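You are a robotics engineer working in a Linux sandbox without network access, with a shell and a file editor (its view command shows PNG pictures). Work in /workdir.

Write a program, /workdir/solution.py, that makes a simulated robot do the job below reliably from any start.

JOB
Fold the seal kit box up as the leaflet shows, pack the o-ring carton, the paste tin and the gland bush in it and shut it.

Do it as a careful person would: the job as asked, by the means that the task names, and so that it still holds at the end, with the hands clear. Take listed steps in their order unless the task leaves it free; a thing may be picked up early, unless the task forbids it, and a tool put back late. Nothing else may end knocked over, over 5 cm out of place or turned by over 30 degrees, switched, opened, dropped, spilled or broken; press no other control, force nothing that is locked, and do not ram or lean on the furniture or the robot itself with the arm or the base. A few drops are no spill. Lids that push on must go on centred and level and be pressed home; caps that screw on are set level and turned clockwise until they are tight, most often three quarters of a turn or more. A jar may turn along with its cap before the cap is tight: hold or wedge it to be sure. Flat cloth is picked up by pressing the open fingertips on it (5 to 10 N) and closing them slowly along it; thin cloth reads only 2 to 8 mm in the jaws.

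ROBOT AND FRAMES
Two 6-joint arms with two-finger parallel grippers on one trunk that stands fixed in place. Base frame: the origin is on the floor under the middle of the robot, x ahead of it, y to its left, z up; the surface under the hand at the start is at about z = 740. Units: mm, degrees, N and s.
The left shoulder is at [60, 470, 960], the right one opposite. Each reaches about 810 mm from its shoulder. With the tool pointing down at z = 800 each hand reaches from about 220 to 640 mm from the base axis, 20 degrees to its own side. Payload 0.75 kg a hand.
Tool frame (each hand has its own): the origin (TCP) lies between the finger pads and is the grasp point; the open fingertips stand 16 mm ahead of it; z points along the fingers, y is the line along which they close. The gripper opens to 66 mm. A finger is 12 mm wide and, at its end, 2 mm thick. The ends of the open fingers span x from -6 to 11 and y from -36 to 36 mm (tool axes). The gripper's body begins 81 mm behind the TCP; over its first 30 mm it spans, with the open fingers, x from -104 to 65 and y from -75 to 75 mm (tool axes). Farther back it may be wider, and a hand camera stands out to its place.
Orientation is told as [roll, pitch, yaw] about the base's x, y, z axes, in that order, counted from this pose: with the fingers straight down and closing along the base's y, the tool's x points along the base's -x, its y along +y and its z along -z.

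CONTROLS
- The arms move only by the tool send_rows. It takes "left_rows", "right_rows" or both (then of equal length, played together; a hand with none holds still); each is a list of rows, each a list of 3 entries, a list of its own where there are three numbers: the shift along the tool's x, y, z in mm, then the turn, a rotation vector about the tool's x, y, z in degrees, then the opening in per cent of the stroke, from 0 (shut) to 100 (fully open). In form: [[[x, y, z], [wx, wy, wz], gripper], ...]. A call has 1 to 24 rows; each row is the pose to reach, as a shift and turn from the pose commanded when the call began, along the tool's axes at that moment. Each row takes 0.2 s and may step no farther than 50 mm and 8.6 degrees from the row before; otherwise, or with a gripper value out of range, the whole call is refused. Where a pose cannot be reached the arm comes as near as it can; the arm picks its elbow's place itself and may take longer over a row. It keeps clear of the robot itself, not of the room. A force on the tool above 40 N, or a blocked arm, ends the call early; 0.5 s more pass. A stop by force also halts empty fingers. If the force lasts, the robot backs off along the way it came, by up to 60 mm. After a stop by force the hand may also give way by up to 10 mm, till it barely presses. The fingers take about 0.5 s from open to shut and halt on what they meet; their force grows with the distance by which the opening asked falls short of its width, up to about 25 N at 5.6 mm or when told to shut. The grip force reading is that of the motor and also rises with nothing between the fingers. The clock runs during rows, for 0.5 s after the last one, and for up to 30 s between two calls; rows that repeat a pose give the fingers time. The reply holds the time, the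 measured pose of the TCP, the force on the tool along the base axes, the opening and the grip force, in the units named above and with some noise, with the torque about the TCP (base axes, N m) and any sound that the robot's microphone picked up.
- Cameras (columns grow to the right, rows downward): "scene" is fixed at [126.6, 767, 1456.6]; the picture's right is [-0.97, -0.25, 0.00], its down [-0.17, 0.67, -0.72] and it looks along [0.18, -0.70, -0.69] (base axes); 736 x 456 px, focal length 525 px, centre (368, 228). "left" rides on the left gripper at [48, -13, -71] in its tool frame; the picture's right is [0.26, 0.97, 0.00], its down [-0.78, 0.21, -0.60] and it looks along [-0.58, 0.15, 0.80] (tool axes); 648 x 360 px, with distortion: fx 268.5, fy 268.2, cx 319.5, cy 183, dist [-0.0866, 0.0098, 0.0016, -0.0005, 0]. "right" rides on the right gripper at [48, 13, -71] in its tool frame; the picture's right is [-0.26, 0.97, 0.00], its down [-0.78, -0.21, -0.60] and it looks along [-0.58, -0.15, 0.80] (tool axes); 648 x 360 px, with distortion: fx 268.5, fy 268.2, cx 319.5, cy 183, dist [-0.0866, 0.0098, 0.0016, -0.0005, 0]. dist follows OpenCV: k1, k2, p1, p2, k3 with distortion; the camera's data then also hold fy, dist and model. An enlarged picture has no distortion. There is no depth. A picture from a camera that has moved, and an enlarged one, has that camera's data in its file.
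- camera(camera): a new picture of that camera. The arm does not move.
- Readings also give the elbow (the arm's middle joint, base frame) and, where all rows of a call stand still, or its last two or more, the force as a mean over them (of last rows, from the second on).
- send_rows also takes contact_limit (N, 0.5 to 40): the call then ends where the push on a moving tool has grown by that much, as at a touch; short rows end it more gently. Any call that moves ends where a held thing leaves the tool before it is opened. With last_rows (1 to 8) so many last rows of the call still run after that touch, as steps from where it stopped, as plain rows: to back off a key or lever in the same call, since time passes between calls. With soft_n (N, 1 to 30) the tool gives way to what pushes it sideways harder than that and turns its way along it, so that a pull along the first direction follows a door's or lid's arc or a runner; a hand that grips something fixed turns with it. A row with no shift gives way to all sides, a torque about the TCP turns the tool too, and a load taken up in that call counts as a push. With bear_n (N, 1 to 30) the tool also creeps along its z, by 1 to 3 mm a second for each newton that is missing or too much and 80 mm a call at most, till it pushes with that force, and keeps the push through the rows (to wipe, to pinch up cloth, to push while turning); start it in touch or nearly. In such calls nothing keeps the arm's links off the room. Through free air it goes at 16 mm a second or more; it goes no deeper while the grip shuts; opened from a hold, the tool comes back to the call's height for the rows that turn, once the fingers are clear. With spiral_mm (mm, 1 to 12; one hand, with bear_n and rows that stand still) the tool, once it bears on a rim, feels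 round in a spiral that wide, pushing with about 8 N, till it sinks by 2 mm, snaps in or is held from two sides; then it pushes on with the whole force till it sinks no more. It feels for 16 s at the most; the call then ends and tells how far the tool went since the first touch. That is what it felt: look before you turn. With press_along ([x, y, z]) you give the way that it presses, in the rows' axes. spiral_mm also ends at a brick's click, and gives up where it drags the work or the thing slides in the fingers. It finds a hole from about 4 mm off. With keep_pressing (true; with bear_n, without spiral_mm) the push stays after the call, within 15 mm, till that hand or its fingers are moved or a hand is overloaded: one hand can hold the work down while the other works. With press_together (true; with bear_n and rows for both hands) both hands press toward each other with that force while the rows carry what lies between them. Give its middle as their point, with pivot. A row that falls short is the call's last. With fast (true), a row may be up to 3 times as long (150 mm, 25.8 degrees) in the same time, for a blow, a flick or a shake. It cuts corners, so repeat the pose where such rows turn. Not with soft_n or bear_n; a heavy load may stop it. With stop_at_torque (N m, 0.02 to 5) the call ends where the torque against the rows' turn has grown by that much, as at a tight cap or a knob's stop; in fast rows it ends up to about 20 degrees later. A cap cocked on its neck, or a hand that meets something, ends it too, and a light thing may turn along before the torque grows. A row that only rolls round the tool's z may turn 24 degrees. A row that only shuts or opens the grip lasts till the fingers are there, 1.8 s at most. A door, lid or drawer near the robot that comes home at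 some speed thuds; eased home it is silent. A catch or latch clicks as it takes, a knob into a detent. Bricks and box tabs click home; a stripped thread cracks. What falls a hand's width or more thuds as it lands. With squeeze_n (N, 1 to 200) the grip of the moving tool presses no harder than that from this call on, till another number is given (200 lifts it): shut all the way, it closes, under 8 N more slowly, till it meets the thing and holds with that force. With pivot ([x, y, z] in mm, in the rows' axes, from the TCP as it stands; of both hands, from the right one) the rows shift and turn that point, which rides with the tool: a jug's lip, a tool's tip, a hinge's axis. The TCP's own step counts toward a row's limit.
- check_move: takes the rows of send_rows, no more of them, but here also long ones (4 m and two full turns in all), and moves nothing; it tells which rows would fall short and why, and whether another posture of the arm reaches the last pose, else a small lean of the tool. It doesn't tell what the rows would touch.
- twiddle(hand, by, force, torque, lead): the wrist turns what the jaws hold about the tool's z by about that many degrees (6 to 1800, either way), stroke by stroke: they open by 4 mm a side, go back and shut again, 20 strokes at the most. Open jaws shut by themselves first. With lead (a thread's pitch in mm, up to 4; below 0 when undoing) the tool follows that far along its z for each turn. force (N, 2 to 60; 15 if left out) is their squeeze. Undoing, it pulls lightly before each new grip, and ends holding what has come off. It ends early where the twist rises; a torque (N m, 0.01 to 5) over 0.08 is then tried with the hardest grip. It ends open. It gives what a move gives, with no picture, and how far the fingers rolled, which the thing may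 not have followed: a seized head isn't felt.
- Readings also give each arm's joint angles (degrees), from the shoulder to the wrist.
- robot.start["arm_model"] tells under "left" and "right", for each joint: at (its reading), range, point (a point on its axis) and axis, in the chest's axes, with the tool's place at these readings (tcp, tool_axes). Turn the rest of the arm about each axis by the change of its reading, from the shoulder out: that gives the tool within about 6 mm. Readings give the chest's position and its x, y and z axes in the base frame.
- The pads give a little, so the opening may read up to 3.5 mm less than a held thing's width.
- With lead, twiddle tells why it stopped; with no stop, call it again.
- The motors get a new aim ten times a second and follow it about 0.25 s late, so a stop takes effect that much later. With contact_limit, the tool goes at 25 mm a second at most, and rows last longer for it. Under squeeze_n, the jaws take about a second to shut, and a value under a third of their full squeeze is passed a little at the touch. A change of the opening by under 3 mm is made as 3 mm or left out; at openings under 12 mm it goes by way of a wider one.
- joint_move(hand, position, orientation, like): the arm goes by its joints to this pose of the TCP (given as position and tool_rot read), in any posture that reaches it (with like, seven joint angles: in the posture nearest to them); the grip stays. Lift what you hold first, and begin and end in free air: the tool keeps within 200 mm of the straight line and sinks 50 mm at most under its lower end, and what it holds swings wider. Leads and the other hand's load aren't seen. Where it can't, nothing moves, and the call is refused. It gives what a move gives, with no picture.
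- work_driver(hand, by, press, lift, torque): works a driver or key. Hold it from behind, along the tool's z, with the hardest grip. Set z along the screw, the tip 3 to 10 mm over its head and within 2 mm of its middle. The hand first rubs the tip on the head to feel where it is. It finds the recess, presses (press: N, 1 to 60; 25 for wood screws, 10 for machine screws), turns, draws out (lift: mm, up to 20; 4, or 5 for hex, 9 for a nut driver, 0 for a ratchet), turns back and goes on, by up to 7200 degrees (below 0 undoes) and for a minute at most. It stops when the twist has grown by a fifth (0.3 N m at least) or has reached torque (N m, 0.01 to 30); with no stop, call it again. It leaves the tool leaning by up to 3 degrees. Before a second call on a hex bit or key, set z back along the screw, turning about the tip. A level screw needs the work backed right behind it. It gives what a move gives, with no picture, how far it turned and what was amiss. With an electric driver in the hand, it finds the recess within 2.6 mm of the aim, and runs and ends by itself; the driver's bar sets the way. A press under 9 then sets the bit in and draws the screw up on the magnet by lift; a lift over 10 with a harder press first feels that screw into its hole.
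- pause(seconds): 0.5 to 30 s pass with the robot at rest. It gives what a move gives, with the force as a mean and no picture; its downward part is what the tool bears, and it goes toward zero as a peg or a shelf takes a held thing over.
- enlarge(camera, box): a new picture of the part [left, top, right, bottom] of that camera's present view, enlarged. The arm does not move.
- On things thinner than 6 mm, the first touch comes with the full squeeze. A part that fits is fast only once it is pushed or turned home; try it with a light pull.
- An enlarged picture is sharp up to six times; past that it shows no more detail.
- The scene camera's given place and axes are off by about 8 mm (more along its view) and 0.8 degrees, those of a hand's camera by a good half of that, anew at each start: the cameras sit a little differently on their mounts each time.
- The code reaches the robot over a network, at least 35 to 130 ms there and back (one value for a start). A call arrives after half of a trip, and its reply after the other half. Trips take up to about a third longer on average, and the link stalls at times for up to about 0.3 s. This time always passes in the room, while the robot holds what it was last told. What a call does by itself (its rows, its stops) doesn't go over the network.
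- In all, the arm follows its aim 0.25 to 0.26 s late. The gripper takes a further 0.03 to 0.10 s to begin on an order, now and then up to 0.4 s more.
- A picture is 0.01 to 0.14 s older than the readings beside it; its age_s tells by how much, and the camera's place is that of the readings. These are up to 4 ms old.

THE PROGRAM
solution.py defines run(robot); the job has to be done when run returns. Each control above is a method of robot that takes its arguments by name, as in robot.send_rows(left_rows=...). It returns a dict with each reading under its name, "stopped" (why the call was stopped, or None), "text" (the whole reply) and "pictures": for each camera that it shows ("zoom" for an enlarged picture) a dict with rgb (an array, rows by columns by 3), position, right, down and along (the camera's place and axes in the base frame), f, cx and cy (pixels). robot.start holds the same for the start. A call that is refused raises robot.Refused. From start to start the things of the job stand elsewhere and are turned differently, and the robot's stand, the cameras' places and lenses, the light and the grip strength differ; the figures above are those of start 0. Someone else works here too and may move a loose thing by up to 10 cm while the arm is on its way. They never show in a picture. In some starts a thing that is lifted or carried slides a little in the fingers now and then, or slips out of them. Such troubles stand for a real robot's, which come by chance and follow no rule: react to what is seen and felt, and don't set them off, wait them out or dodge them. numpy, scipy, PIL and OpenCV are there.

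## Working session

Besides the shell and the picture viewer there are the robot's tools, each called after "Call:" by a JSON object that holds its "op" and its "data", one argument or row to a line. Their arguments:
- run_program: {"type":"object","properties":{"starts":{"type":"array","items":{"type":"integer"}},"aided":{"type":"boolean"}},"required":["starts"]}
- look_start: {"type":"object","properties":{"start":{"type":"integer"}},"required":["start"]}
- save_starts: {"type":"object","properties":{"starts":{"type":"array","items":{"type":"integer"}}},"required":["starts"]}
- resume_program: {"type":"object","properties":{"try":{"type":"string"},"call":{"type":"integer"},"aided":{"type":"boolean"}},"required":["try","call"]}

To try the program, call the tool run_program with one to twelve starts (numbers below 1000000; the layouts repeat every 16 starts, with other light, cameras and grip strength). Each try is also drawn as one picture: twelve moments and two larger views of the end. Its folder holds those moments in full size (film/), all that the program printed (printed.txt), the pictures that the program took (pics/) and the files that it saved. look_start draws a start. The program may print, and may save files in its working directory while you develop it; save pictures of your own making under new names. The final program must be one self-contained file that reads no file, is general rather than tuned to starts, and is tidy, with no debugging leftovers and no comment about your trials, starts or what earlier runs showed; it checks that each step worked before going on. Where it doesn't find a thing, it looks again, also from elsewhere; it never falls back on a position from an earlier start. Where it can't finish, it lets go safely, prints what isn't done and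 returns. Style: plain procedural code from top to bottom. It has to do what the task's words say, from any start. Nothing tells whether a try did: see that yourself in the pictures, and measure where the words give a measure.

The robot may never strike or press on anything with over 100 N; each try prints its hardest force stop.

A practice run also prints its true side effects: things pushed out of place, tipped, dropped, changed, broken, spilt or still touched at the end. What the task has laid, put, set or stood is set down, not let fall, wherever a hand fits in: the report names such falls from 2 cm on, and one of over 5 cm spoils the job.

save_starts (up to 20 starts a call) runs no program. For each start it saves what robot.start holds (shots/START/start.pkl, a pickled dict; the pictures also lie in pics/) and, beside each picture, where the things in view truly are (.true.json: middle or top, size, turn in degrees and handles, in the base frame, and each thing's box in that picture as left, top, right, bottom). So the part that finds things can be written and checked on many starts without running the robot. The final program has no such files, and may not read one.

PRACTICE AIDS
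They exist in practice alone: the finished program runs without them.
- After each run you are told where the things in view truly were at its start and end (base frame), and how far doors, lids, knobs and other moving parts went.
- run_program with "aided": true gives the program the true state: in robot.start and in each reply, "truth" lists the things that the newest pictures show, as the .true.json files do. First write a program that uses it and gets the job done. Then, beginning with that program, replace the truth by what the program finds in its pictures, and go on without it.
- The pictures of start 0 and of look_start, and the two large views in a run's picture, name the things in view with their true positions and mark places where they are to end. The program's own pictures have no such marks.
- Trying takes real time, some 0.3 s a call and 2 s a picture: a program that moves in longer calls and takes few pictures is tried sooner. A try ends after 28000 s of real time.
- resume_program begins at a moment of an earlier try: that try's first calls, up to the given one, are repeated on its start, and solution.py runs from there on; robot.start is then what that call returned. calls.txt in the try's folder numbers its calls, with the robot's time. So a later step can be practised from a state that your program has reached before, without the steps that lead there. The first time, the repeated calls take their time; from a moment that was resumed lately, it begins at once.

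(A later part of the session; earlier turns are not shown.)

```bash
cd /workdir && cat dev/a_base.py dev/b_room.py
```

```text
import re
from itertools import islice, product

import numpy as np
import cv2
from scipy.spatial.transform import Rotation

HANDS = ("left", "right")
SIDE = {"left": -1.0, "right": 1.0}
OTHER = {"left": "right", "right": "left"}
TABLE = 740.0
UP = np.array([0, 0, 1.0])
R0 = np.diag([-1.0, 1.0, -1.0])
S = {}          # all that the program knows at the moment


class Failed(Exception):
    """A step could not be done."""


# ---------------------------------------------------------------- geometry

def unit(v):
    v = np.asarray(v, float)
    return v / np.linalg.norm(v)


def sin(a):
    return np.sin(np.radians(a))


def cos(a):
    return np.cos(np.radians(a))


def rx(a):
    return np.array([[1, 0, 0], [0, cos(a), -sin(a)], [0, sin(a), cos(a)]])


def ry(a):
    return np.array([[cos(a), 0, sin(a)], [0, 1, 0], [-sin(a), 0, cos(a)]])


def rz(a):
    return np.array([[cos(a), -sin(a), 0], [sin(a), cos(a), 0], [0, 0, 1]])


def rv(v):
    """Rotation matrix of a rotation vector in degrees."""
    return cv2.Rodrigues(np.radians(np.asarray(v, float)))[0]


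def vr(R):
    return Rotation.from_matrix(R).as_rotvec(degrees=True)


def pose(p, R=np.eye(3)):
    T = np.eye(4)
    T[:3, :3], T[:3, 3] = R, p
    return T


def inv(T):
    return pose(-T[:3, :3].T @ T[:3, 3], T[:3, :3].T)


def tf(T, P):
    return np.asarray(P, float) @ T[:3, :3].T + T[:3, 3]


def delta(x):
    return pose(x[:3], rv(x[3:6]))


def yaw_of(T):
    return np.degrees(np.arctan2(T[1, 0], T[0, 0]))


def blend(A, B, s):
    return pose(A[:3, 3] * (1 - s) + B[:3, 3] * s, A[:3, :3] @ rv(vr(A[:3, :3].T @ B[:3, :3]) * s))


def apart(A, B):
    """Distance and angle between two poses."""
    c = (np.trace(A[:3, :3].T @ B[:3, :3]) - 1) / 2
    return np.linalg.norm(A[:3, 3] - B[:3, 3]), np.degrees(np.arccos(np.clip(c, -1, 1)))


def lean(bearing, tilt, roll=0.0):
    """Tool whose wrist leans toward the bearing; at roll 0 the hand camera is on the under side."""
    return rz(bearing) @ ry(tilt) @ rz(180 + roll) @ R0


# ---------------------------------------------------------------- the arms

TOOL = np.array([[0, 0, 1.0], [0, 1, 0], [-1, 0, 0]])
UPPER, FORE, HAND = np.hypot(60, 300), 300.0, 199.8
LIMITS = np.array([[-175, 175], [-104, 70], [2, 178], [-169, 169], [-105, 126], [-169, 169.0]])
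FRICTION = np.array([0.24, 0.62, 0.5, 0.2, 0.15, 0.25])     # degrees by which a joint trails its aim
SOFTNESS = np.array([0.78, 0.24, 0.255, 1.11, 0.715, 1.1])      # degrees by which it gives to 1 N m
NONE = np.zeros(3)


def chain(h, q):
    """Tool pose, and a point and the axis of every joint."""
    s = SIDE[h]
    shoulder = np.array([60, -470 * s, 960.0])
    R1 = rz(s * q[0])
    elbow = shoulder + R1 @ ry(q[1]) @ [60, 0, 300]
    R3 = R1 @ ry(q[1] + q[2] - 90)
    wrist = elbow + R3[:, 0] * FORE
    R4 = R3 @ rx(s * q[3])
    R6 = R4 @ ry(q[4]) @ rx(s * q[5])
    points = np.array([shoulder, shoulder, elbow, wrist, wrist, wrist])
    axes = np.array([[0, 0, s], R1[:, 1], R1[:, 1], s * R3[:, 0], R4[:, 1], s * R6[:, 0]])
    base = S[h]["base"]
    return base @ pose(wrist + R6[:, 0] * HAND, R6 @ TOOL), tf(base, points), axes @ base[:3, :3].T


def fk(h, q):
    return chain(h, q)[0]


def ik(h, T, near=None):
    """Joint angles for a tool pose, with the wrist nearest to a given posture; None if out of reach."""
    s, T = SIDE[h], inv(S[h]["base"]) @ T
    d = T[:3, 3] - T[:3, 2] * HAND - [60, -470 * s, 960]
    L = np.linalg.norm(d)
    if not 100 < L < UPPER + FORE - 0.05:
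        return None
    q0 = s * np.degrees(np.arctan2(d[1], d[0]))
    up = np.degrees(np.arctan2(np.hypot(d[0], d[1]), d[2]) - np.arccos((UPPER**2 + L * L - FORE**2) / (2 * UPPER * L)))
    q1 = up - np.degrees(np.arctan2(60, 300))
    q2 = up + 180 - np.degrees(np.arccos((UPPER**2 + FORE**2 - L * L) / (2 * UPPER * FORE))) - q1
    M = (rz(s * q0) @ ry(q1 + q2 - 90)).T @ T[:3, :3] @ TOOL.T
    a, b, c = np.degrees([np.arctan2(M[1, 0], -M[2, 0]), np.arccos(np.clip(M[0, 0], -1, 1)), np.arctan2(M[0, 1], M[0, 2])])
    both = (np.array([[q0, q1, q2, s * a, b, s * c], [q0, q1, q2, s * a + 180, -b, s * c + 180]]) + 180) % 360 - 180
    if near is None:
        return both[0]
    return both[np.abs(both - near)[:, 3:5].sum(1).argmin()]


def sag(h, q):
    """Degrees by which each joint gives under the arm's own weight."""
    T, points, axes = chain(h, q)
    torque = np.zeros(6)
    for last, at, kg in ((1, points[1] + 0.65 * (points[2] - points[1]), 0.8),
                         (2, points[2] + 0.55 * (points[3] - points[2]), 0.75),
                         (5, tf(T, [-8, 0, -125]), 0.75)):
        r = at - points[:last + 1]
        torque[:last + 1] += 0.0062 * kg * (r[:, 0] * axes[:last + 1, 1] - r[:, 1] * axes[:last + 1, 0])
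    return torque * SOFTNESS


def strain(h, q, push):
    """Degrees by which each joint has to be sent past its place for the fingertips to push with a force (and torque)."""
    T, points, axes = chain(h, q)
    torque = np.cross(tf(T, [4, 0, 16]) - points, push[:3]) / 1000 + (push[3:] if len(push) > 3 else 0)
    return (torque * axes).sum(1) * SOFTNESS


def read_pose(h, reply):
    return pose(reply[h + "_position"], Rotation.from_euler("xyz", reply[h + "_tool_rot"], degrees=True).as_matrix() @ R0)


def take_readings(reply):
    for h in HANDS:
        rough = np.delete(np.array(reply[h + "_joint angles"], float), 2)
        q = ik(h, S[h]["base"] @ read_pose(h, reply), rough)
        S[h]["q"] = rough if q is None else q
        S[h]["width"] = reply[h + "_width"]
        S[h]["force"] = np.array(reply[h + "_contact_force"], float)
    S["clicks"] += sum(line.count("click") for line in reply["text"].split("\n") if line.startswith("heard"))


def here(h):
    """Where the tool truly is."""
    return fk(h, S[h]["q"] + S[h]["offset"])


def aimed(h):
    """Where the tool was last sent."""
    return fk(h, S[h]["aim"])


def begin(robot):
    S.update(robot=robot, box=pose([360, 130, TABLE]), angles=dict.fromkeys(PANELS, 0.0), items={}, picks={},
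             fixtures=UNSEEN_FIXTURES, spare=0, berth=8, clicks=0, clearness=0.75)
    for h in HANDS:
        picture = robot.start["pictures"][h]
        lens = dict({k: picture[k] for k in ("f", "fy", "cx", "cy", "dist")}, size=picture["rgb"].shape[1::-1])
        S[h] = {"offset": np.zeros(6), "mount": np.zeros(6), "base": np.eye(4), "lens": lens,
                "seat": inv(read_pose(h, robot.start)) @ given_pose(picture)}
    take_readings(robot.start)
    for h in HANDS:
        rebase(h)
        S[h]["grip"] = min(100.0, S[h]["width"] / 0.66)


def rebase(h):
    """Work out the pose that the motors were told from the pose where the free arm has come to rest."""
    arm = S[h]
    arm.update(told=fk(h, arm["q"] - sag(h, arm["q"])), aim=arm["q"] + arm["offset"], drag=np.zeros(6), past=np.zeros(6),
               push=NONE, trim=NONE, unsure=False)


def follow(targets, resume, **options):
    """Send the motors through poses and openings. A stop makes the robot forget what it was told."""
    steps = {h: [(S[h]["told"], None)] for h in targets}
    for i in range(max(map(len, targets.values()))):
        now = {h: t[min(i, len(t) - 1)] for h, t in targets.items()}
        parts = int((np.array([apart(steps[h][-1][0], now[h][0]) for h in now]) / [45, 8.4]).max()) + 1
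        for h, (T, grip) in now.items():
            steps[h] += [(blend(steps[h][-1][0], T, (k + 1) / parts), grip) for k in range(parts)]
    for first in range(0, len(steps[h]) - 1, 24):
        rows = {}
        for h in steps:
            start = inv(steps[h][first][0])
            moves = [(start @ T, grip) for T, grip in steps[h][first + 1:first + 25]]
            rows[h + "_rows"] = [[T[:3, 3].tolist(), vr(T[:3, :3]).tolist(), min(float(grip), 100.0)] for T, grip in moves]
            S[h]["told"] = steps[h][first + len(moves)][0]
        reply = S["robot"].send_rows(**rows, **options)
        take_readings(reply)
        if reply["stopped"]:
            note("stopped:", reply["stopped"])
            row = re.search(r"row (\d+)", reply["stopped"])
            rest = {h: steps[h][first + int(row[1]):] if row and h in steps else [(S[h]["told"], S[h]["grip"])] for h in HANDS}
            again = resume > 0 and row and "left the tool" in reply["stopped"]
            for h in HANDS:
                arm, touching = S[h], np.any(S[h]["push"])
                if not again:
                    rebase(h)
                arm.update(told=fk(h, arm["q"] - (0.3 if touching else 1) * sag(h, arm["q"])), unsure=True)
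            return bool(again) and follow(rest, resume - 1, **options)
    return True


def play(paths, resume=3, **options):
    """Run rows, given for each hand as (true joint angles, opening, push); sag and friction are made up for."""
    targets = {h: [] for h in paths}
    for h, path in paths.items():
        arm = S[h]
        for q, grip, push in path:
            if q is None:
                raise Failed(f"the {h} hand cannot reach where it has to go")
            past = strain(h, q, push)
            arm["drag"] = np.clip(arm["drag"] + (q + past - arm["aim"] - arm["past"]) / (0.3 * FRICTION), -1, 1)
            arm.update(aim=q, grip=grip, push=push, past=past)
            targets[h].append((pose(arm["trim"]) @ fk(h, q + past - arm["offset"] - sag(h, q) + FRICTION * arm["drag"]), grip))
    return follow(targets, resume, **options)


def through(h, poses, grip=None, step=12.0, start=None, push=NONE):
    """Rows along straight lines through the poses."""
    grip = S[h]["grip"] if grip is None else grip
    q = S[h]["aim"] if start is None else start
    A, rows = fk(h, q), []
    for B in poses:
        far, turn = apart(A, B)
        n = int(max(1, np.ceil(far / step), np.ceil(turn / 5.5)))
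        for i in range(n):
            q = ik(h, blend(A, B, (i + 1) / n), q)
            if q is None:
                raise Failed(f"the {h} hand cannot reach where it has to go")
            rows.append((q, grip, np.asarray(push, float)))
        A = B
    return rows


def swing(h, postures, grip=None):
    """Rows along straight lines in joint space through the postures."""
    grip = S[h]["grip"] if grip is None else grip
    a, rows = S[h]["aim"], []
    for b in postures:
        Ts = [fk(h, a + (b - a) * s) for s in np.linspace(0, 1, 13)]
        most = max(max(far / 32, turn / 6.3) for far, turn in map(apart, Ts, Ts[1:]))
        n = int(max(1, np.ceil(12 * most)))
        rows += [(a + (b - a) * (i + 1) / n, grip, NONE) for i in range(n)]
        a = b
    return rows


def catch_up(h):
    """After a stop, or a row that the robot has cut short, work out anew what the free arm was told, and bring it to its aim.

    If it was cut short near the robot's platform, that is given a wider berth from then on."""
    arm, target = S[h], S[h]["aim"]
    far, turn = apart(here(h), aimed(h))
    if arm["unsure"] or far > 9 or turn > 3.5:
        note("catch up", h, arm["unsure"], round(far, 1), round(turn, 1))
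        if far > 18 and not arm["unsure"] and distance(tf(here(h), PALM[2]), PLATFORM) < 60:
            S["berth"] = min(20, S["berth"] + 4)
        arm.update(told=fk(h, arm["q"] - sag(h, arm["q"]) + FRICTION * arm["drag"]), aim=arm["q"] + arm["offset"], trim=NONE, unsure=False)
        play({h: swing(h, [target]) + [(target, arm["grip"], NONE)] * 2})


def settle(h):
    """Make up, till the next move through free air, for what the free hand has come to rest off its aim."""
    catch_up(h)
    arm, target = S[h], S[h]["aim"]
    for within in (2.0, 3.0, 3.0):
        miss = here(h)[:3, 3] - fk(h, target)[:3, 3]
        if np.linalg.norm(miss) < within:
            return
        arm.update(trim=arm["trim"] - 0.85 * miss, aim=(target + arm["q"] + arm["offset"]) / 2)
        play({h: [(target, arm["grip"], NONE)] * 3})


# ---------------------------------------------------------------- keeping clear

def block(lo, hi, T=np.eye(4), spacing=30.0):
    """A cuboid: the inverse of its pose, its half sizes and points along its edges."""
    lo, hi = np.minimum(lo, hi).astype(float), np.maximum(lo, hi).astype(float)
    ticks = [np.linspace(a, b, int(np.ceil((b - a) / spacing)) + 1) for a, b in zip(lo, hi)]
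    grid = np.stack(np.meshgrid(*ticks), -1).reshape(-1, 3)
    edge = ((grid == lo) | (grid == hi)).sum(1) >= 2
    return inv(T @ pose((lo + hi) / 2))[None], (hi - lo)[None] / 2, tf(T, grid[edge])


def join(*shapes):
    return tuple(np.concatenate(part) for part in zip(*shapes))


def moved(T, shape):
    return shape[0] @ inv(T), shape[1], tf(T, shape[2])


def distance(points, shape):
    """Least distance of the points from the shape; below zero if one lies inside."""
    d = np.abs(points @ shape[0][:, :3, :3].transpose(0, 2, 1) + shape[0][:, None, :3, 3]) - shape[1][:, None]
    deepest = np.maximum(np.maximum(d[..., 0], d[..., 1]), d[..., 2]).min()
    d = np.maximum(d, 0)
    return deepest if deepest < 0 else np.sqrt(np.einsum("ijk,ijk->ij", d, d).min())


def gap(a, b):
    return min(distance(a[2], b), distance(b[2], a))


PALM = join(block([-20, -77, -100], [28, 77, -73]), block([-33, -33, -135], [33, 33, -100]),
            block([-107, -27, -141], [-33, 27, -103]), block([28, -25, -92], [70, 25, -70]),
            block([-42, -42, -240], [42, 42, -135], spacing=55))
FINGER = join(block([-24, 0, -73], [32, 27, -40]), block([-13, 0, -40], [22, 20, -15]),
              block([-5, 0, -15], [14, 11, 3]), block([-1, 0, 3], [10, 5, 16]))
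FOREARM = block([30, -38, -38], [300, 38, 38], spacing=45)
PLATFORM = block([-300, -700, 700], [170, 700, 833], spacing=2000)
UNSEEN_FIXTURES = [(block([0, -300, 0], [300, 600, 330], pose([450, 0, TABLE], ry(20)), 2000), 25),
                   (block([330, -700, TABLE], [650, -180, 900], spacing=2000), 25),
                   (block([0, -700, 700], [900, 700, 780], spacing=2000), 25)]


def fingers(width):
    return moved(pose([0, width / 2, 0]), FINGER), moved(pose([9, -width / 2, 0], rz(180)), FINGER)


def hand_shape(width):
    return join(PALM, *fingers(width))


def arm_shape(h, q, hand):
    T, points, axes = chain(h, q)
    along = unit(points[3] - points[2])
    forearm = pose(points[2], np.column_stack([along, axes[2], np.cross(along, axes[2])]))
    return join(moved(T, hand), moved(forearm, FOREARM))


def other_arm(h):
    o = OTHER[h]
    return arm_shape(o, S[o]["aim"], hand_shape(S[o]["width"]))


def joint_room(h, q):
    """Degrees left to the nearest end of a joint, to a straight wrist or to a straight elbow."""
    q = q - S[h]["offset"]
    return min((q - LIMITS[:, 0]).min(), (LIMITS[:, 1] - q).min(), q[4] - 10, q[2] - 18)


def room(h, q, hand, things=(), spare=0):
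    """Millimetres by which an arm keeps clear of the robot, the furniture and other things, beyond a margin."""
    arm = arm_shape(h, q, hand)
    as_read = tf(fk(h, q - S[h]["offset"]), hand[2])
    least = min(distance(as_read, PLATFORM) - S["berth"], distance(arm[2], PLATFORM) - 5, *(gap(arm, s) - m for s, m in S["fixtures"]))
    return min(least - spare, arm[2][:len(PALM[2]), 2].min() - TABLE - 10, *(gap(arm, s) - m for s, m in things))


def postures(h, poses, width, things=(), spare=None):
    """Joint angles for a run of poses; None if one is out of reach or not clear."""
    qs, spare = [ik(h, T) for T in poses], S["spare"] if spare is None else spare
    if any(q is None or joint_room(h, q) < 3 + spare for q in qs) or any(np.abs(a - b).max() > 120 for a, b in zip(qs, qs[1:])):
        return None
    hand, halfway = hand_shape(width), [(a + b) / 2 for a, b in zip(qs, qs[1:]) if np.abs(a - b).max() < 20]
    return qs if all(room(h, q, hand, things, spare) >= 0 for q in qs) and all(room(h, q, hand) >= -1 for q in halfway) else None


def route(h, goal, hand, things):
    """Postures by which the arm gets to the goal without touching anything."""
    start = S[h]["aim"]
    ends = [min(0.0, room(h, q, hand, things)) - 1.5 for q in (start, goal)]

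    def free(a, b):
        n = int(np.abs((b - a) * [8, 8, 7, 3, 4, 2]).max() / 14) + 2
        least = min(ends[0] if a is start else 0, ends[1] if b is goal else 0)
        order = sorted(np.arange(1, n) / n, key=lambda s: (s * 4) % 1)
        return all(room(h, a + (b - a) * s, hand, things) >= least for s in order)

    def ways_out(q):
        T = fk(h, q)
        toward = unit(np.r_[[60, -470 * SIDE[h]] - T[:2, 3], 0])
        shifts = [d * v for d in (35, 70, 120, 180) for v in ([0, 0, 1.0], -T[:3, 2], [0, 0, 1] + 0.6 * toward) @ np.eye(3)]
        found = [ik(h, pose(shift) @ T) for shift in shifts]
        return [w for w in found if w is not None and joint_room(h, w) > 2 and room(h, w, hand, things) >= 0]

    if free(start, goal):
        return [goal]
    outs = [start] + [w for w in ways_out(start) if free(start, w)]
    ins = [goal] + [w for w in ways_out(goal) if free(w, goal)]
    for _, a, b in sorted(((i + j, a, b) for i, a in enumerate(outs) for j, b in enumerate(ins)), key=lambda t: t[0])[1:]:
        if free(a, b):
            return [w for w in (a, b) if w is not start and w is not goal] + [goal]
    rng = np.random.default_rng(0)
    for _ in range(150):
        a, b = outs[rng.integers(len(outs))], ins[rng.integers(len(ins))]
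        via = (a + b) / 2 + [0, -15, -15, 0, 0, 0] + rng.normal(0, [15, 15, 20, 20, 20, 30])
        if joint_room(h, via) > 2 and room(h, via, hand, things) >= 0 and free(a, via) and free(via, b):
            return [w for w in (a, via, b) if w is not start and w is not goal] + [goal]
    raise Failed(f"the {h} hand finds no free way")


def go(h, goal, grip=None, things=None):
    """Move an arm through free air to a posture."""
    grip = S[h]["grip"] if grip is None else grip
    things = surroundings(h) if things is None else things
    way = route(h, goal, hand_shape(max(S[h]["width"], grip * 0.66)), things)
    S[h]["trim"] = NONE
    if not play({h: swing(h, way, grip) + [(goal, grip, NONE)] * 2}):
        raise Failed(f"the {h} hand met something on its way")
    catch_up(h)
```

```bash
cd /workdir && cat dev/c_box.py dev/e_hold.py dev/f_fold.py
```

```text
# ---------------------------------------------------------------- the box
# Its frame: the middle of the floor's under side; x (u) away from the robot, y (v) toward the lid.

def both_halves(half):
    return half + [(-u, v) for u, v in half[::-1]]


def make_panels():
    """For each panel: the panel that it hangs on, a point and the axis of its crease, and its outline."""
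    panels = {"floor": (None, (0, 0), (1, 0), both_halves([(86.5, -81.5), (86.5, 81.6)])),
              "front": ("floor", (0, -81.5), (-1, 0), both_halves([(88.4, -132.5), (88.4, -85), (86.5, -81.5)])),
              "top": ("front", (0, -132.5), (-1, 0), both_halves([(83.8, -139.4), (84, -132.5)])),
              "inner": ("top", (0, -139.4), (-1, 0), both_halves([(29.5, -190.6), (33, -193.7), (63, -193.7), (66, -190.6), (80.2, -190.6), (83.8, -139.4)])),
              "back": ("floor", (0, 81.6), (1, 0), both_halves([(86.3, 81.6), (86.3, 132.4)])),
              "lid": ("back", (0, 132.4), (1, 0), both_halves([(82.3, 132.4), (82.3, 286)])),
              "flap": ("lid", (0, 286), (1, 0), both_halves([(76.9, 286), (65.4, 328.8)]))}
    for name, s in (("far", 1), ("near", -1)):
        for key, parent, point, axis, outline in (
                (name, "floor", (86.5 * s, 0), (0, -s), [(86.5, -79.5), (137.5, -79.5), (137.5, 79.5), (86.5, 79.5)]),
                (name + " front ear", name, (0, -78.3), (-1, 0), [(89.7, -140), (125.2, -140), (135.6, -119.5), (135.6, -78.3), (89.7, -78.3)]),
                (name + " back ear", name, (0, 78.3), (1, 0), [(89.7, 78.3), (135.5, 78.3), (135.5, 116.5), (125.2, 136.6), (89.7, 136.6)]),
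                (name + " wing", "lid", (81.6 * s, 0), (0, -s),
                 [(81.6, 139.4), (91, 141), (98.6, 146.2), (107, 155), (115, 168), (124.6, 186.4), (124.6, 262.2), (81.6, 280)])):
            panels[key] = (parent, point, axis, [(s * u, v) for u, v in outline[::s]])
    return panels


PANELS = make_panels()
STRIP = ("front", "top", "inner")
FRONT_EARS = ("far front ear", "near front ear")
LOCKED = (*STRIP, *FRONT_EARS, "far", "near")       # the panels that the rolled front wall holds square
CARD = 3.0
ITEMS = {"o-ring carton": (70, 50, 20), "paste tin": (47, 47, 19), "gland bush": (42, 42, 20)}
SLABS = {k: block([*np.min(p[3], 0), 0], [*np.max(p[3], 0), CARD]) for k, p in PANELS.items()}


def panel_poses(box, angles):
    poses = {None: box}
    for key, (parent, point, axis, _) in PANELS.items():
        R, p = rv(np.r_[axis, 0] * angles.get(key, 0.0)), np.r_[point, CARD / 2]
        poses[key] = poses[parent] @ pose(p - R @ p, R)
    return poses


def box_shape(without=(), standing=False):
    """The box as it stands now; with standing, only the panels that rise from the table."""
    poses = panel_poses(S["box"], S["angles"])
    slabs = [moved(poses[k], SLABS[k]) for k in PANELS if not k.startswith(tuple(without))]
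    slabs = [s for s in slabs if not standing or s[2][:, 2].max() > TABLE + 12]
    return [join(*slabs)] if slabs else []


def rocked(box, angle):
    """Pose of the floor after it has been turned up about the back wall's crease."""
    return box @ inv(panel_poses(np.eye(4), {"back": angle})["back"])


def floor_tilt():
    return np.degrees(np.arctan2(-S["box"][2, 1], S["box"][2, 2]))


def footing():
    """Where the floor lies, or would lie if the tray were let down."""
    return rocked(S["box"], -floor_tilt())


def is_rolled(angles):
    """Whether the front wall stands with its inner wall rolled over the ears."""
    return angles["front"] > 80 and angles["top"] + angles["inner"] > 165


def in_tray(T):
    return (np.abs(tf(inv(S["box"]), T[:3, 3])[:2]) < 80).all() and is_rolled(S["angles"])


def shift_box(box):
    """Take the box, with what lies in it, to be at another pose."""
    S["items"] = {name: box @ inv(S["box"]) @ T if in_tray(T) else T for name, T in S["items"].items()}
    S["box"] = box


def item_shape(name):
    x, y, z = np.array(ITEMS[name]) / [2, 2, 1]
    if x != y:
        return block([-x, -y, 0], [x, y, z], spacing=12)
    return join(*(block([-0.93 * x, -0.39 * y, 0], [0.93 * x, 0.39 * y, z], pose(NONE, rz(a))) for a in (0, 45, 90, 135)))


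ITEM_SHAPES = {name: item_shape(name) for name in ITEMS}


def item_shapes(without=None, loose=False):
    """The things to pack; with loose, only those outside the tray."""
    shapes = [moved(T, ITEM_SHAPES[name]) for name, T in S["items"].items() if name != without and not (loose and in_tray(T))]
    return [join(*shapes)] if shapes else []


def surroundings(h):
    """All that a hand has to keep clear of on its way, with a margin for each."""
    return [(other_arm(h), 20)] + [(s, 10) for s in box_shape() + item_shapes()]


def neighbours(without=()):
    """All that a hand has to keep clear of while it works on some panels."""
    return [(s, 2) for s in box_shape(without, True)] + [(s, 4) for s in item_shapes()]


# ---------------------------------------------------------------- fingertips

TIP = np.array([4.5, 0, 17.0])
PARKED = {"left": np.array([20, -12, 100, 0, 92, 20.0]), "right": np.array([20, -12, 100, 0, 92, 20.0])}


def tip_at(point, R):
    return pose(point - R @ TIP, R)


def raised(T, by):
    return pose(UP * by) @ T


def homeward(h, point):
    """Bearing from a point to a hand's shoulder."""
    return np.degrees(np.arctan2(-470 * SIDE[h] - point[1], 60 - point[0]))


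def swept(h, qs, width):
    hand = hand_shape(width)
    return [(arm_shape(h, q, hand), 12) for q in qs]


def plan_holder(h, spots, things):
    """Postures above and on the card, for holding it down on the table with both fingertips."""
    things = [(s, 3) for s in box_shape(standing=True) + item_shapes()] + things
    for tilt in (20, 30, 38):
        for spot in spots:
            point = tf(S["box"], [*spot, CARD + 1.3 + 5 * sin(tilt)])
            for swing in (0, 25, -25, 50, -50):
                for roll in (0, 180):
                    T = tip_at(point, lean(homeward(h, point) + swing, tilt, roll))
                    qs = postures(h, [T, T @ pose([0, 0, -35])], 40, things)
                    if qs:
                        return qs[::-1]
    return None


def hold_down(h, qs, force=22.0):
    go(h, qs[0], 40 / 0.66)
    settle(h)
    rows = through(h, [fk(h, qs[1])], step=8)
    play({h: rows + [(qs[1], S[h]["grip"], -UP * f) for f in np.linspace(3, force, 4)]})


def lift_off(h):
    T = aimed(h)
    play({h: [(S[h]["aim"], S[h]["grip"], S[h]["push"] * k) for k in (0.6, 0.2)] + through(h, [T @ pose([0, 0, -35])])})


def park(h):
    """Take a hand out of the other one's way."""
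    if np.abs(S[h]["aim"] - PARKED[h]).max() > 1:
        go(h, PARKED[h])


# ---------------------------------------------------------------- folding a flap with one hand

# For each flap: its width, and places along its crease where the fingers can take it.
FLAPS = {"far": (51, (10, 35, -15, 60, -40, -62)), "near": (51, (10, 35, -15, 60, -40, -62)),
         "far wing": (43, (222, 202, 246)), "near wing": (43, (222, 202, 246)),
         "flap": (42.8, (0, 25, -25, 48, -48)), "inner": (51.2, (0, -18, 18, -73, 73))}
KEEPS = 0.6         # share of its deepest fold that a crease keeps after it has been held there
SKIN = 2.3          # height over a surface at which a fingertip's model point lies when the finger touches


def crease_frame(key, spot):
    """On the table under a crease; x points along the flat flap, z up."""
    parent, point, axis, _ = PANELS[key]
    base = panel_poses(S["box"], S["angles"])["lid"] if parent == "lid" else S["box"]
    return base @ pose([*(point + np.abs(axis) * spot), 0], rz(np.degrees(np.arctan2(axis[0], -axis[1]))))


def jaw(K, point, tilt, hold, finger, width, depth=0.0):
    """Pose astride a crease, tilted inward, with the outer (1) or inner (-1) pad at a point, depth over its tip."""
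    side, cant = hold
    R = ry(-tilt) @ rx(cant) @ lean(0, 0, 90 * side)
    low = 4.5 + 4.5 * np.clip(cant / 12, -1, 1) * -side
    return K @ pose(point - R @ [low, finger * side * width / 2, 16 - depth], R)


def pad_push(T, force, hold, finger, width):
    """The push of one fingertip, as a force and a torque between the two."""
    return np.r_[force, np.cross(T[:3, :3] @ [0, finger * hold[0] * width / 2, 0], force) / 1000]


def choose_hold(key, poses, width, suits=lambda h, K, qs: True):
    """The first hand, place and way of holding with which all the poses are in reach and clear."""
    yielding = (key, *FRONT_EARS) if key == "inner" else (key,)
    things = neighbours(yielding)
    for cant in (0, 14, -14, 26, -26):
        for h in HANDS:
            for spot in FLAPS[key][1]:
                K = crease_frame(key, spot)
                for hold in ((1, cant), (-1, cant)):
                    qs = postures(h, poses(K, hold), width, things)
                    if qs and suits(h, K, qs):
                        return h, K, hold, qs
    return None


def on_bench(h, K, qs):
    """Whether the card can be pressed down at a place."""
    return K[0, 3] > 235 + S["spare"] and K[1, 3] < S["left end"] - 10 - S["spare"]


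def plan_stroke(key):
    width = FLAPS[key][0] + 10.5

    def poses(K, hold):
        return [jaw(K, [-3.5, 0, z], t, (hold[0], hold[1] * max(t, 0) / 45), -1, width)
                for z, t in ((32, -3), (5, -3), (5, 9), (5, 21), (5, 33), (5, 45), (33, 8))]

    def can_press(h, K, qs):
        sent = fk(h, qs[1] + strain(h, qs[1], -18 * UP) - S[h]["offset"])
        return on_bench(h, K, qs) and distance(tf(sent, PALM[2]), PLATFORM) > 6 + S["spare"]
    return choose_hold(key, poses, width, can_press)


def edge_stroke(key, slant):
    """Lift a flat flap: one fingertip holds the card down at the crease, the other takes the edge up by friction.

    Tells whether the edge stayed on the finger to the end, and the hand's slant for a next try."""
    h, K, hold, qs = with_room(lambda: plan_stroke(key))
    span = FLAPS[key][0] + 3.5
    wide, loose = span + 7, span - 16

    def row(tilt, width, opening, force, z=CARD + SKIN, inside=None):
        inside = np.interp(tilt, [10, 25], [3.5, 0.5]) if inside is None else inside
        T = jaw(K, [-inside, 0, z], tilt, (hold[0], hold[1] * max(tilt, 0) / 45), -1, width)
        return ik(h, T), opening / 0.66, pad_push(T, np.array([0, 0, -force]), hold, 1 if tilt < -6 else -1, width)

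    park(OTHER[h])
    go(h, qs[0], wide / 0.66)
    play({h: [row(slant, wide, wide, 0, z) for z in (22, 13, 13)]})
    settle(h)
    play({h: [row(slant, wide, wide, f, z) for f, z in ((0, 9), (2, 5.3), (8, 5.3), (18, 5.3))]})
    play({h: [row(slant, w, loose, 18) for w in np.linspace(wide, span, 5)] + [row(slant, span, loose, 18)] * 2}, squeeze_n=12)
    slid = span - S[h]["width"]
    skated = tf(inv(K) @ here(h), [4.5, hold[0] * S[h]["width"] / 2, 16])[0] < span - 12
    note("caught", S[h]["width"], "of", span, "slant", slant, "skated", skated, tr(), (inv(K) @ here(h))[:3, 3] - (inv(K) @ aimed(h))[:3, 3])
    if slid > 12:
        play({h: [row(slant, span, loose, f, z) for f, z in ((9, 5.3), (2, 5.3), (0, 9), (0, 20), (0, 32))]})
        return False, slant + (-0.8 if skated else 1.0)
    play({h: [row(t, np.interp(t, [10, 25], [span, span - 6]), loose, np.interp(t, [15, 35], [18, 10]))
              for t in np.linspace(slant, 45, 15)[1:]]}, squeeze_n=12)
    lifted, held = S[h]["width"] > loose + 3, max(S[h]["width"], span - 9)
    note(key, h, hold, "stroke: width", S[h]["width"], lifted, tr())
    play({h: [row(45, held + w, held + 9, 6) for w in (0, 2, 6, 9)]})
    play({h: [row(t, wide, wide, 6, inside=2.5) for t in (40, 40, 35, 30, 25, 20)]})
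    come_off(h, row, wide)
    return lifted, slant + 0.5 * (slid > 6)


def come_off(h, row, wide):
    """Lift the hand off a crease. If the flap's edge is then felt between the fingers, the inner one has stuck in the crease
    and taken the card along: it is levered out, with the outer one pressing on the flap."""
    for force in (12, 20, 28, None):
        play({h: [row(t, wide, wide, 0, z, 2) for t, z in ((20, 10), (14, 21), (8, 33))] + [row(8, wide, 26, 0, 33, 2)] * 5}, squeeze_n=9)
        note("off: width", S[h]["width"], "HOOKED" if S[h]["width"] > 32 else "", tr())
        if S[h]["width"] < 32:
            return
        if force:
            play({h: [row(t, wide, wide, 0, z, 0) for t, z in ((8, 33), (14, 21), (20, 12), (26, 7))] + [row(26, w, 26, 2, inside=0) for w in (44, 34, 26, 26)]})
            note("down", S[h]["width"], tr())
            play({h: [row(t, 26, 26, 2, inside=0) for t in (19, 12, 6, 0)] + [row(t, 26, 26, force, 5.3 - 26 * sin(t), 0) for t in (-3, -7, -10, -12, -12)]})
            note("levered", S[h]["width"], tr())
            play({h: [row(t, 26, 26, 0, z, 0) for t, z in ((-12, 12), (-6, 20), (2, 24), (10, 24))]})
            note("up", S[h]["width"], tr())
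    raise Failed("a finger is stuck in the card")


def pinch_pose(K, key, hold, angle, tilt, depth, width):
    """Pose with the outer pad on the edge of a flap that stands at an angle."""
    return jaw(K, ry(-angle) @ [FLAPS[key][0], 0, -1.5] + [0, 0, 1.5], tilt, hold, 1, width, depth)


def plan_pinch(key, turn_to=None, suits=on_bench):
    """How to get the fingers round a flap's edge, and, if asked, to turn it over from there."""
    angle = S["angles"][key]
    tilt = max(-9.0, angle - 90) if angle > 30 or turn_to else -9.0
    depth = min(14.0, (FLAPS[key][0] * sin(angle) - 3.5) / cos(tilt) - 1)
    slack = 3 + depth * np.tan(np.radians(90 - angle + tilt))

    def poses(K, hold):
        T = pinch_pose(K, key, hold, angle, tilt, depth, slack)
        turned = [pinch_pose(K, key, hold, a, a - 90, depth, 3) for a in np.linspace(85, turn_to or 85, 5)]
        return [T @ pose([0, 0, -30]), T] + (turned if turn_to else [])
    found = choose_hold(key, poses, slack + 16, suits)
    return found and (*found, tilt, depth, slack)


def pinch(key, plan):
    """Take a flap by its faces; as the fingers shut, it comes upright between them."""
    h, K, hold, qs, tilt, depth, slack = plan
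    angle, T = S["angles"][key], fk(h, qs[1])
    park(OTHER[h])
    go(h, qs[0], (slack + 16) / 0.66)
    play({h: through(h, [T @ pose([0, 0, -depth - 6])], step=8)})
    settle(h)
    play({h: through(h, [T], step=6)})
    rows = [(qs[1], max(0, slack - 4) / 0.66, NONE)] * 2
    for a in np.arange(angle + 7, 90 + tilt + 7, 7):
        a = min(a, 90 + tilt)
        width = 3 + depth * np.tan(np.radians(90 - a + tilt))
        T = pose([0, 0, 1.5]) @ pinch_pose(K, key, hold, a, tilt, depth, width)
        rows.append((ik(h, T), max(0, width - 10) / 0.66, NONE))
    play({h: rows + [(rows[-1][0], 0, NONE)] * 3}, squeeze_n=200)
    note(key, "pinch: width", S[h]["width"], "depth", round(depth), tr())
    return h, K, hold, 90 + tilt, depth


def let_go(h, opening=30.0, back=35.0):
    T = aimed(h)
    play({h: [(S[h]["aim"], opening / 0.66, NONE)] * 4 + through(h, [T @ pose([0, 0, -back])], opening / 0.66)})


def overfold(key, peak):
    """Turn a flap over in the fingers, press it on down till its crease sets, and ease it back."""
    start_crease(key)
    turned = min(133, peak - 5)
    h, K, hold, angle, depth = pinch(key, with_room(lambda: plan_pinch(key, turned)))
    thin = min(S[h]["width"], 2.2)

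    def turn(a, b):
        poses = [pose([0, 0, 1]) @ pinch_pose(K, key, hold, c, c - 90, depth, 3) for c in np.linspace(a, b, 10)[1:]]
        return [(ik(h, T), 0, NONE) for T in poses]

    def press(a, force):
        tilt = turned - 90 - 0.3 * (a - turned)
        point = ry(-a) @ [FLAPS[key][0] - depth, 0, -1.5] + [0, 0, 1.5]
        return ik(h, jaw(K, point, tilt, hold, 1, 3 + depth * sin(a - 90 - tilt))), 0, -UP * force

    def short_at(force):
        play({h: [press(peak, force)] * 2}, squeeze_n=10)
        along = (inv(K) @ here(h))[:3, 2]
        short = peak - 90 - np.degrees(np.arctan2(along[0], -along[2]) + np.arctan2(S[h]["width"] - thin + 0.5, depth))
        note("pressed", round(force, 1), S[h]["width"], round(peak - short, 1), S[h]["force"], tr())
        return short

    if 0.8 < S[h]["width"] < 9:
        play({h: turn(angle, turned) + [press(turned + 2, 4), press(turned + 3, 7)]})
        enough = next((f for f in (10, 13, 16, 19, 22, 25) if short_at(f) < 1.5), 25)
        most = min(enough, 18 if key in LOCKED else 24)
        force = min(most, 0.85 * enough)
        for seconds in (1, 2.5, 2.5, 2.5, 2.5, 2.5):
            take_readings(S["robot"].pause(seconds=seconds))
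            force = np.clip(force + np.clip(short_at(force) / 2, -3, 1.5), 2, most)
        for row in (press((turned + peak) / 2, force / 2), press(turned + 3, 1), turn(turned + 1, turned)[-1]):
            play({h: [row] * 2})
        play({h: turn(turned, 93)}, squeeze_n=200)
        S["angles"].update({k: -13.0 for k in family(key)}, **{key: KEEPS * peak})
    let_go(h)


def start_crease(key):
    """Stroke a flat flap up till a finger can get under it."""
    slant = -2.8
    for _ in range(9):
        angle = sum(S["angles"][k] for k in (STRIP if key == "inner" else (key,)))
        if angle > 16.5:
            return
        lifted, slant = edge_stroke(key, slant)
        if not lifted and angle < 6 and key != "inner":
            slant = edge_stroke(key, slant)[1]
        look(key)
    raise Failed(f"the {key} panel does not come up")


def fold(key, bend, peak, least):
    """Bend a panel far past its place, if need be more than once, till it stays there by itself."""
    for attempt in range(5):
        short = least - 1.5 * max(0, attempt - 1) - S["angles"][key]
        if short <= 0:
            return
        if attempt < 4:
            peak = min(160, peak + 5 * (short < 8))
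            bend(key, peak)
            look(key)
    raise Failed(f"the {key} panel does not stay up")


# ---------------------------------------------------------------- moving the box to where the hands can work

def slides(target, count):
    """The moves, step by step, that take the box to a new place on the bench."""
    start = footing()
    return [blend(start, target, (i + 1) / count) @ inv(start) for i in range(count)]


def way_is_clear(target):
    """Whether the box can slide to a place without touching anything."""
    things = [(s, 14) for s in item_shapes(loose=True)] + S["fixtures"]
    whole = box_shape()[0]
    standing = whole[2][whole[2][:, 2] > TABLE + 12]

    def clear(M):
        return np.array([gap(moved(M, whole), s) - m for s, m in things] + [tf(M, whole[2])[:, 0].min() - 110, tf(M, standing)[:, 0].min(initial=999) - 185])
    moves, least = slides(target, 10), np.minimum(clear(np.eye(4)) - 1.5, 0)
    return (clear(moves[-1]) >= 0).all() and all((clear(M) >= least).all() for M in moves[:-1])


def plan_drag(target):
    """A wall by which a hand can take the box to a new place; if none stands yet, a spot to press on."""
    def goes_along(h, q, width):
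        T, moves = fk(h, q), slides(target, 4)
        return postures(h, [M @ T for M in moves] + [moves[-1] @ T @ pose([0, 0, -35])], width, [(s, 4) for s in item_shapes(loose=True)])

    walls = [k for k in (("far wing", "near wing") if floor_tilt() > 5 else ()) + ("far", "near") if 72 < S["angles"][k] < 105]
    for key in walls:
        plan = plan_pinch(key, None, lambda h, K, qs: goes_along(h, qs[1], 30))
        if plan:
            return key, plan
    for h in () if walls else HANDS:
        qs = plan_holder(h, [(0, 60), (-40, 60), (0, 20)], [])
        if qs and goes_along(h, qs[1], 40):
            return "floor", (h, qs)
    return None


def drag(target, key, plan):
    note("drag to", target[:2, 3], round(yaw_of(target)), "by", key, plan[0])
    h, (far, turn) = plan[0], apart(footing(), target)
    moves = slides(target, int(max(far / 10, turn / 3)) + 1)
    if key == "floor":
        park(OTHER[h])
        hold_down(*plan, 8)
        play({h: through(h, [M @ aimed(h) for M in moves], push=-8 * UP)})
        shift_box(moves[-1] @ S["box"])
        lift_off(h)
    else:
        _, K, hold, angle, depth = pinch(key, plan)
        if 0.8 < S[h]["width"] < 9:
            angle = angle if is_rolled(S["angles"]) else 92
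            T = raised(pinch_pose(K, key, hold, angle, angle - 90, depth, 3), 2.5)
            play({h: through(h, [T] + [M @ T for M in moves])})
            shift_box(moves[-1] @ S["box"])
        let_go(h)
    look(key)


def find_place(plan, wish, most):
    """The place nearest to the wished one to which the box can be dragged and at which a step can be planned."""
    start, now, tries = S["box"], footing(), 0
    grid = np.stack(np.meshgrid(np.arange(-150, 151, 15), np.arange(-220, 221, 20), np.arange(-42, 43, 6)), -1).reshape(-1, 3)
    places = grid[np.linalg.norm(grid * [1, 1, 3], axis=1).argsort()] + wish
    for x, y, yaw in places[(np.abs(places - [370, 110, 5]) < [100, 170, 40]).all(1)]:
        target = pose([x, y, TABLE], rz(yaw))
        if tries < most and way_is_clear(target):
            tries, S["spare"] = tries + 1, 4
            shift_box(target @ inv(now) @ start)
            found = plan()
            shift_box(start)
            S["spare"] = 0
            found = found and plan_drag(target)
            if found:
                return target, *found
    return None


def with_room(plan, near=None, tries=250):
    """The plan for a step; first the box is moved, if there is no such plan where it lies or a better place is wished."""
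    wish = S.pop("wish", None)
    for _ in range(8):
        found, now = plan(), footing()
        if found and wish is None:
            return found
        place = find_place(plan, wish or near or [*now[:2, 3], yaw_of(now)], tries)
        if found and (not place or (np.array(apart(now, place[0])) < [25, 6]).all()):
            return found
        if place:
            drag(*place)
        elif not put_aside():
            break
        wish = None
    raise Failed("there is no place on the bench where the hands can do the next step")
```

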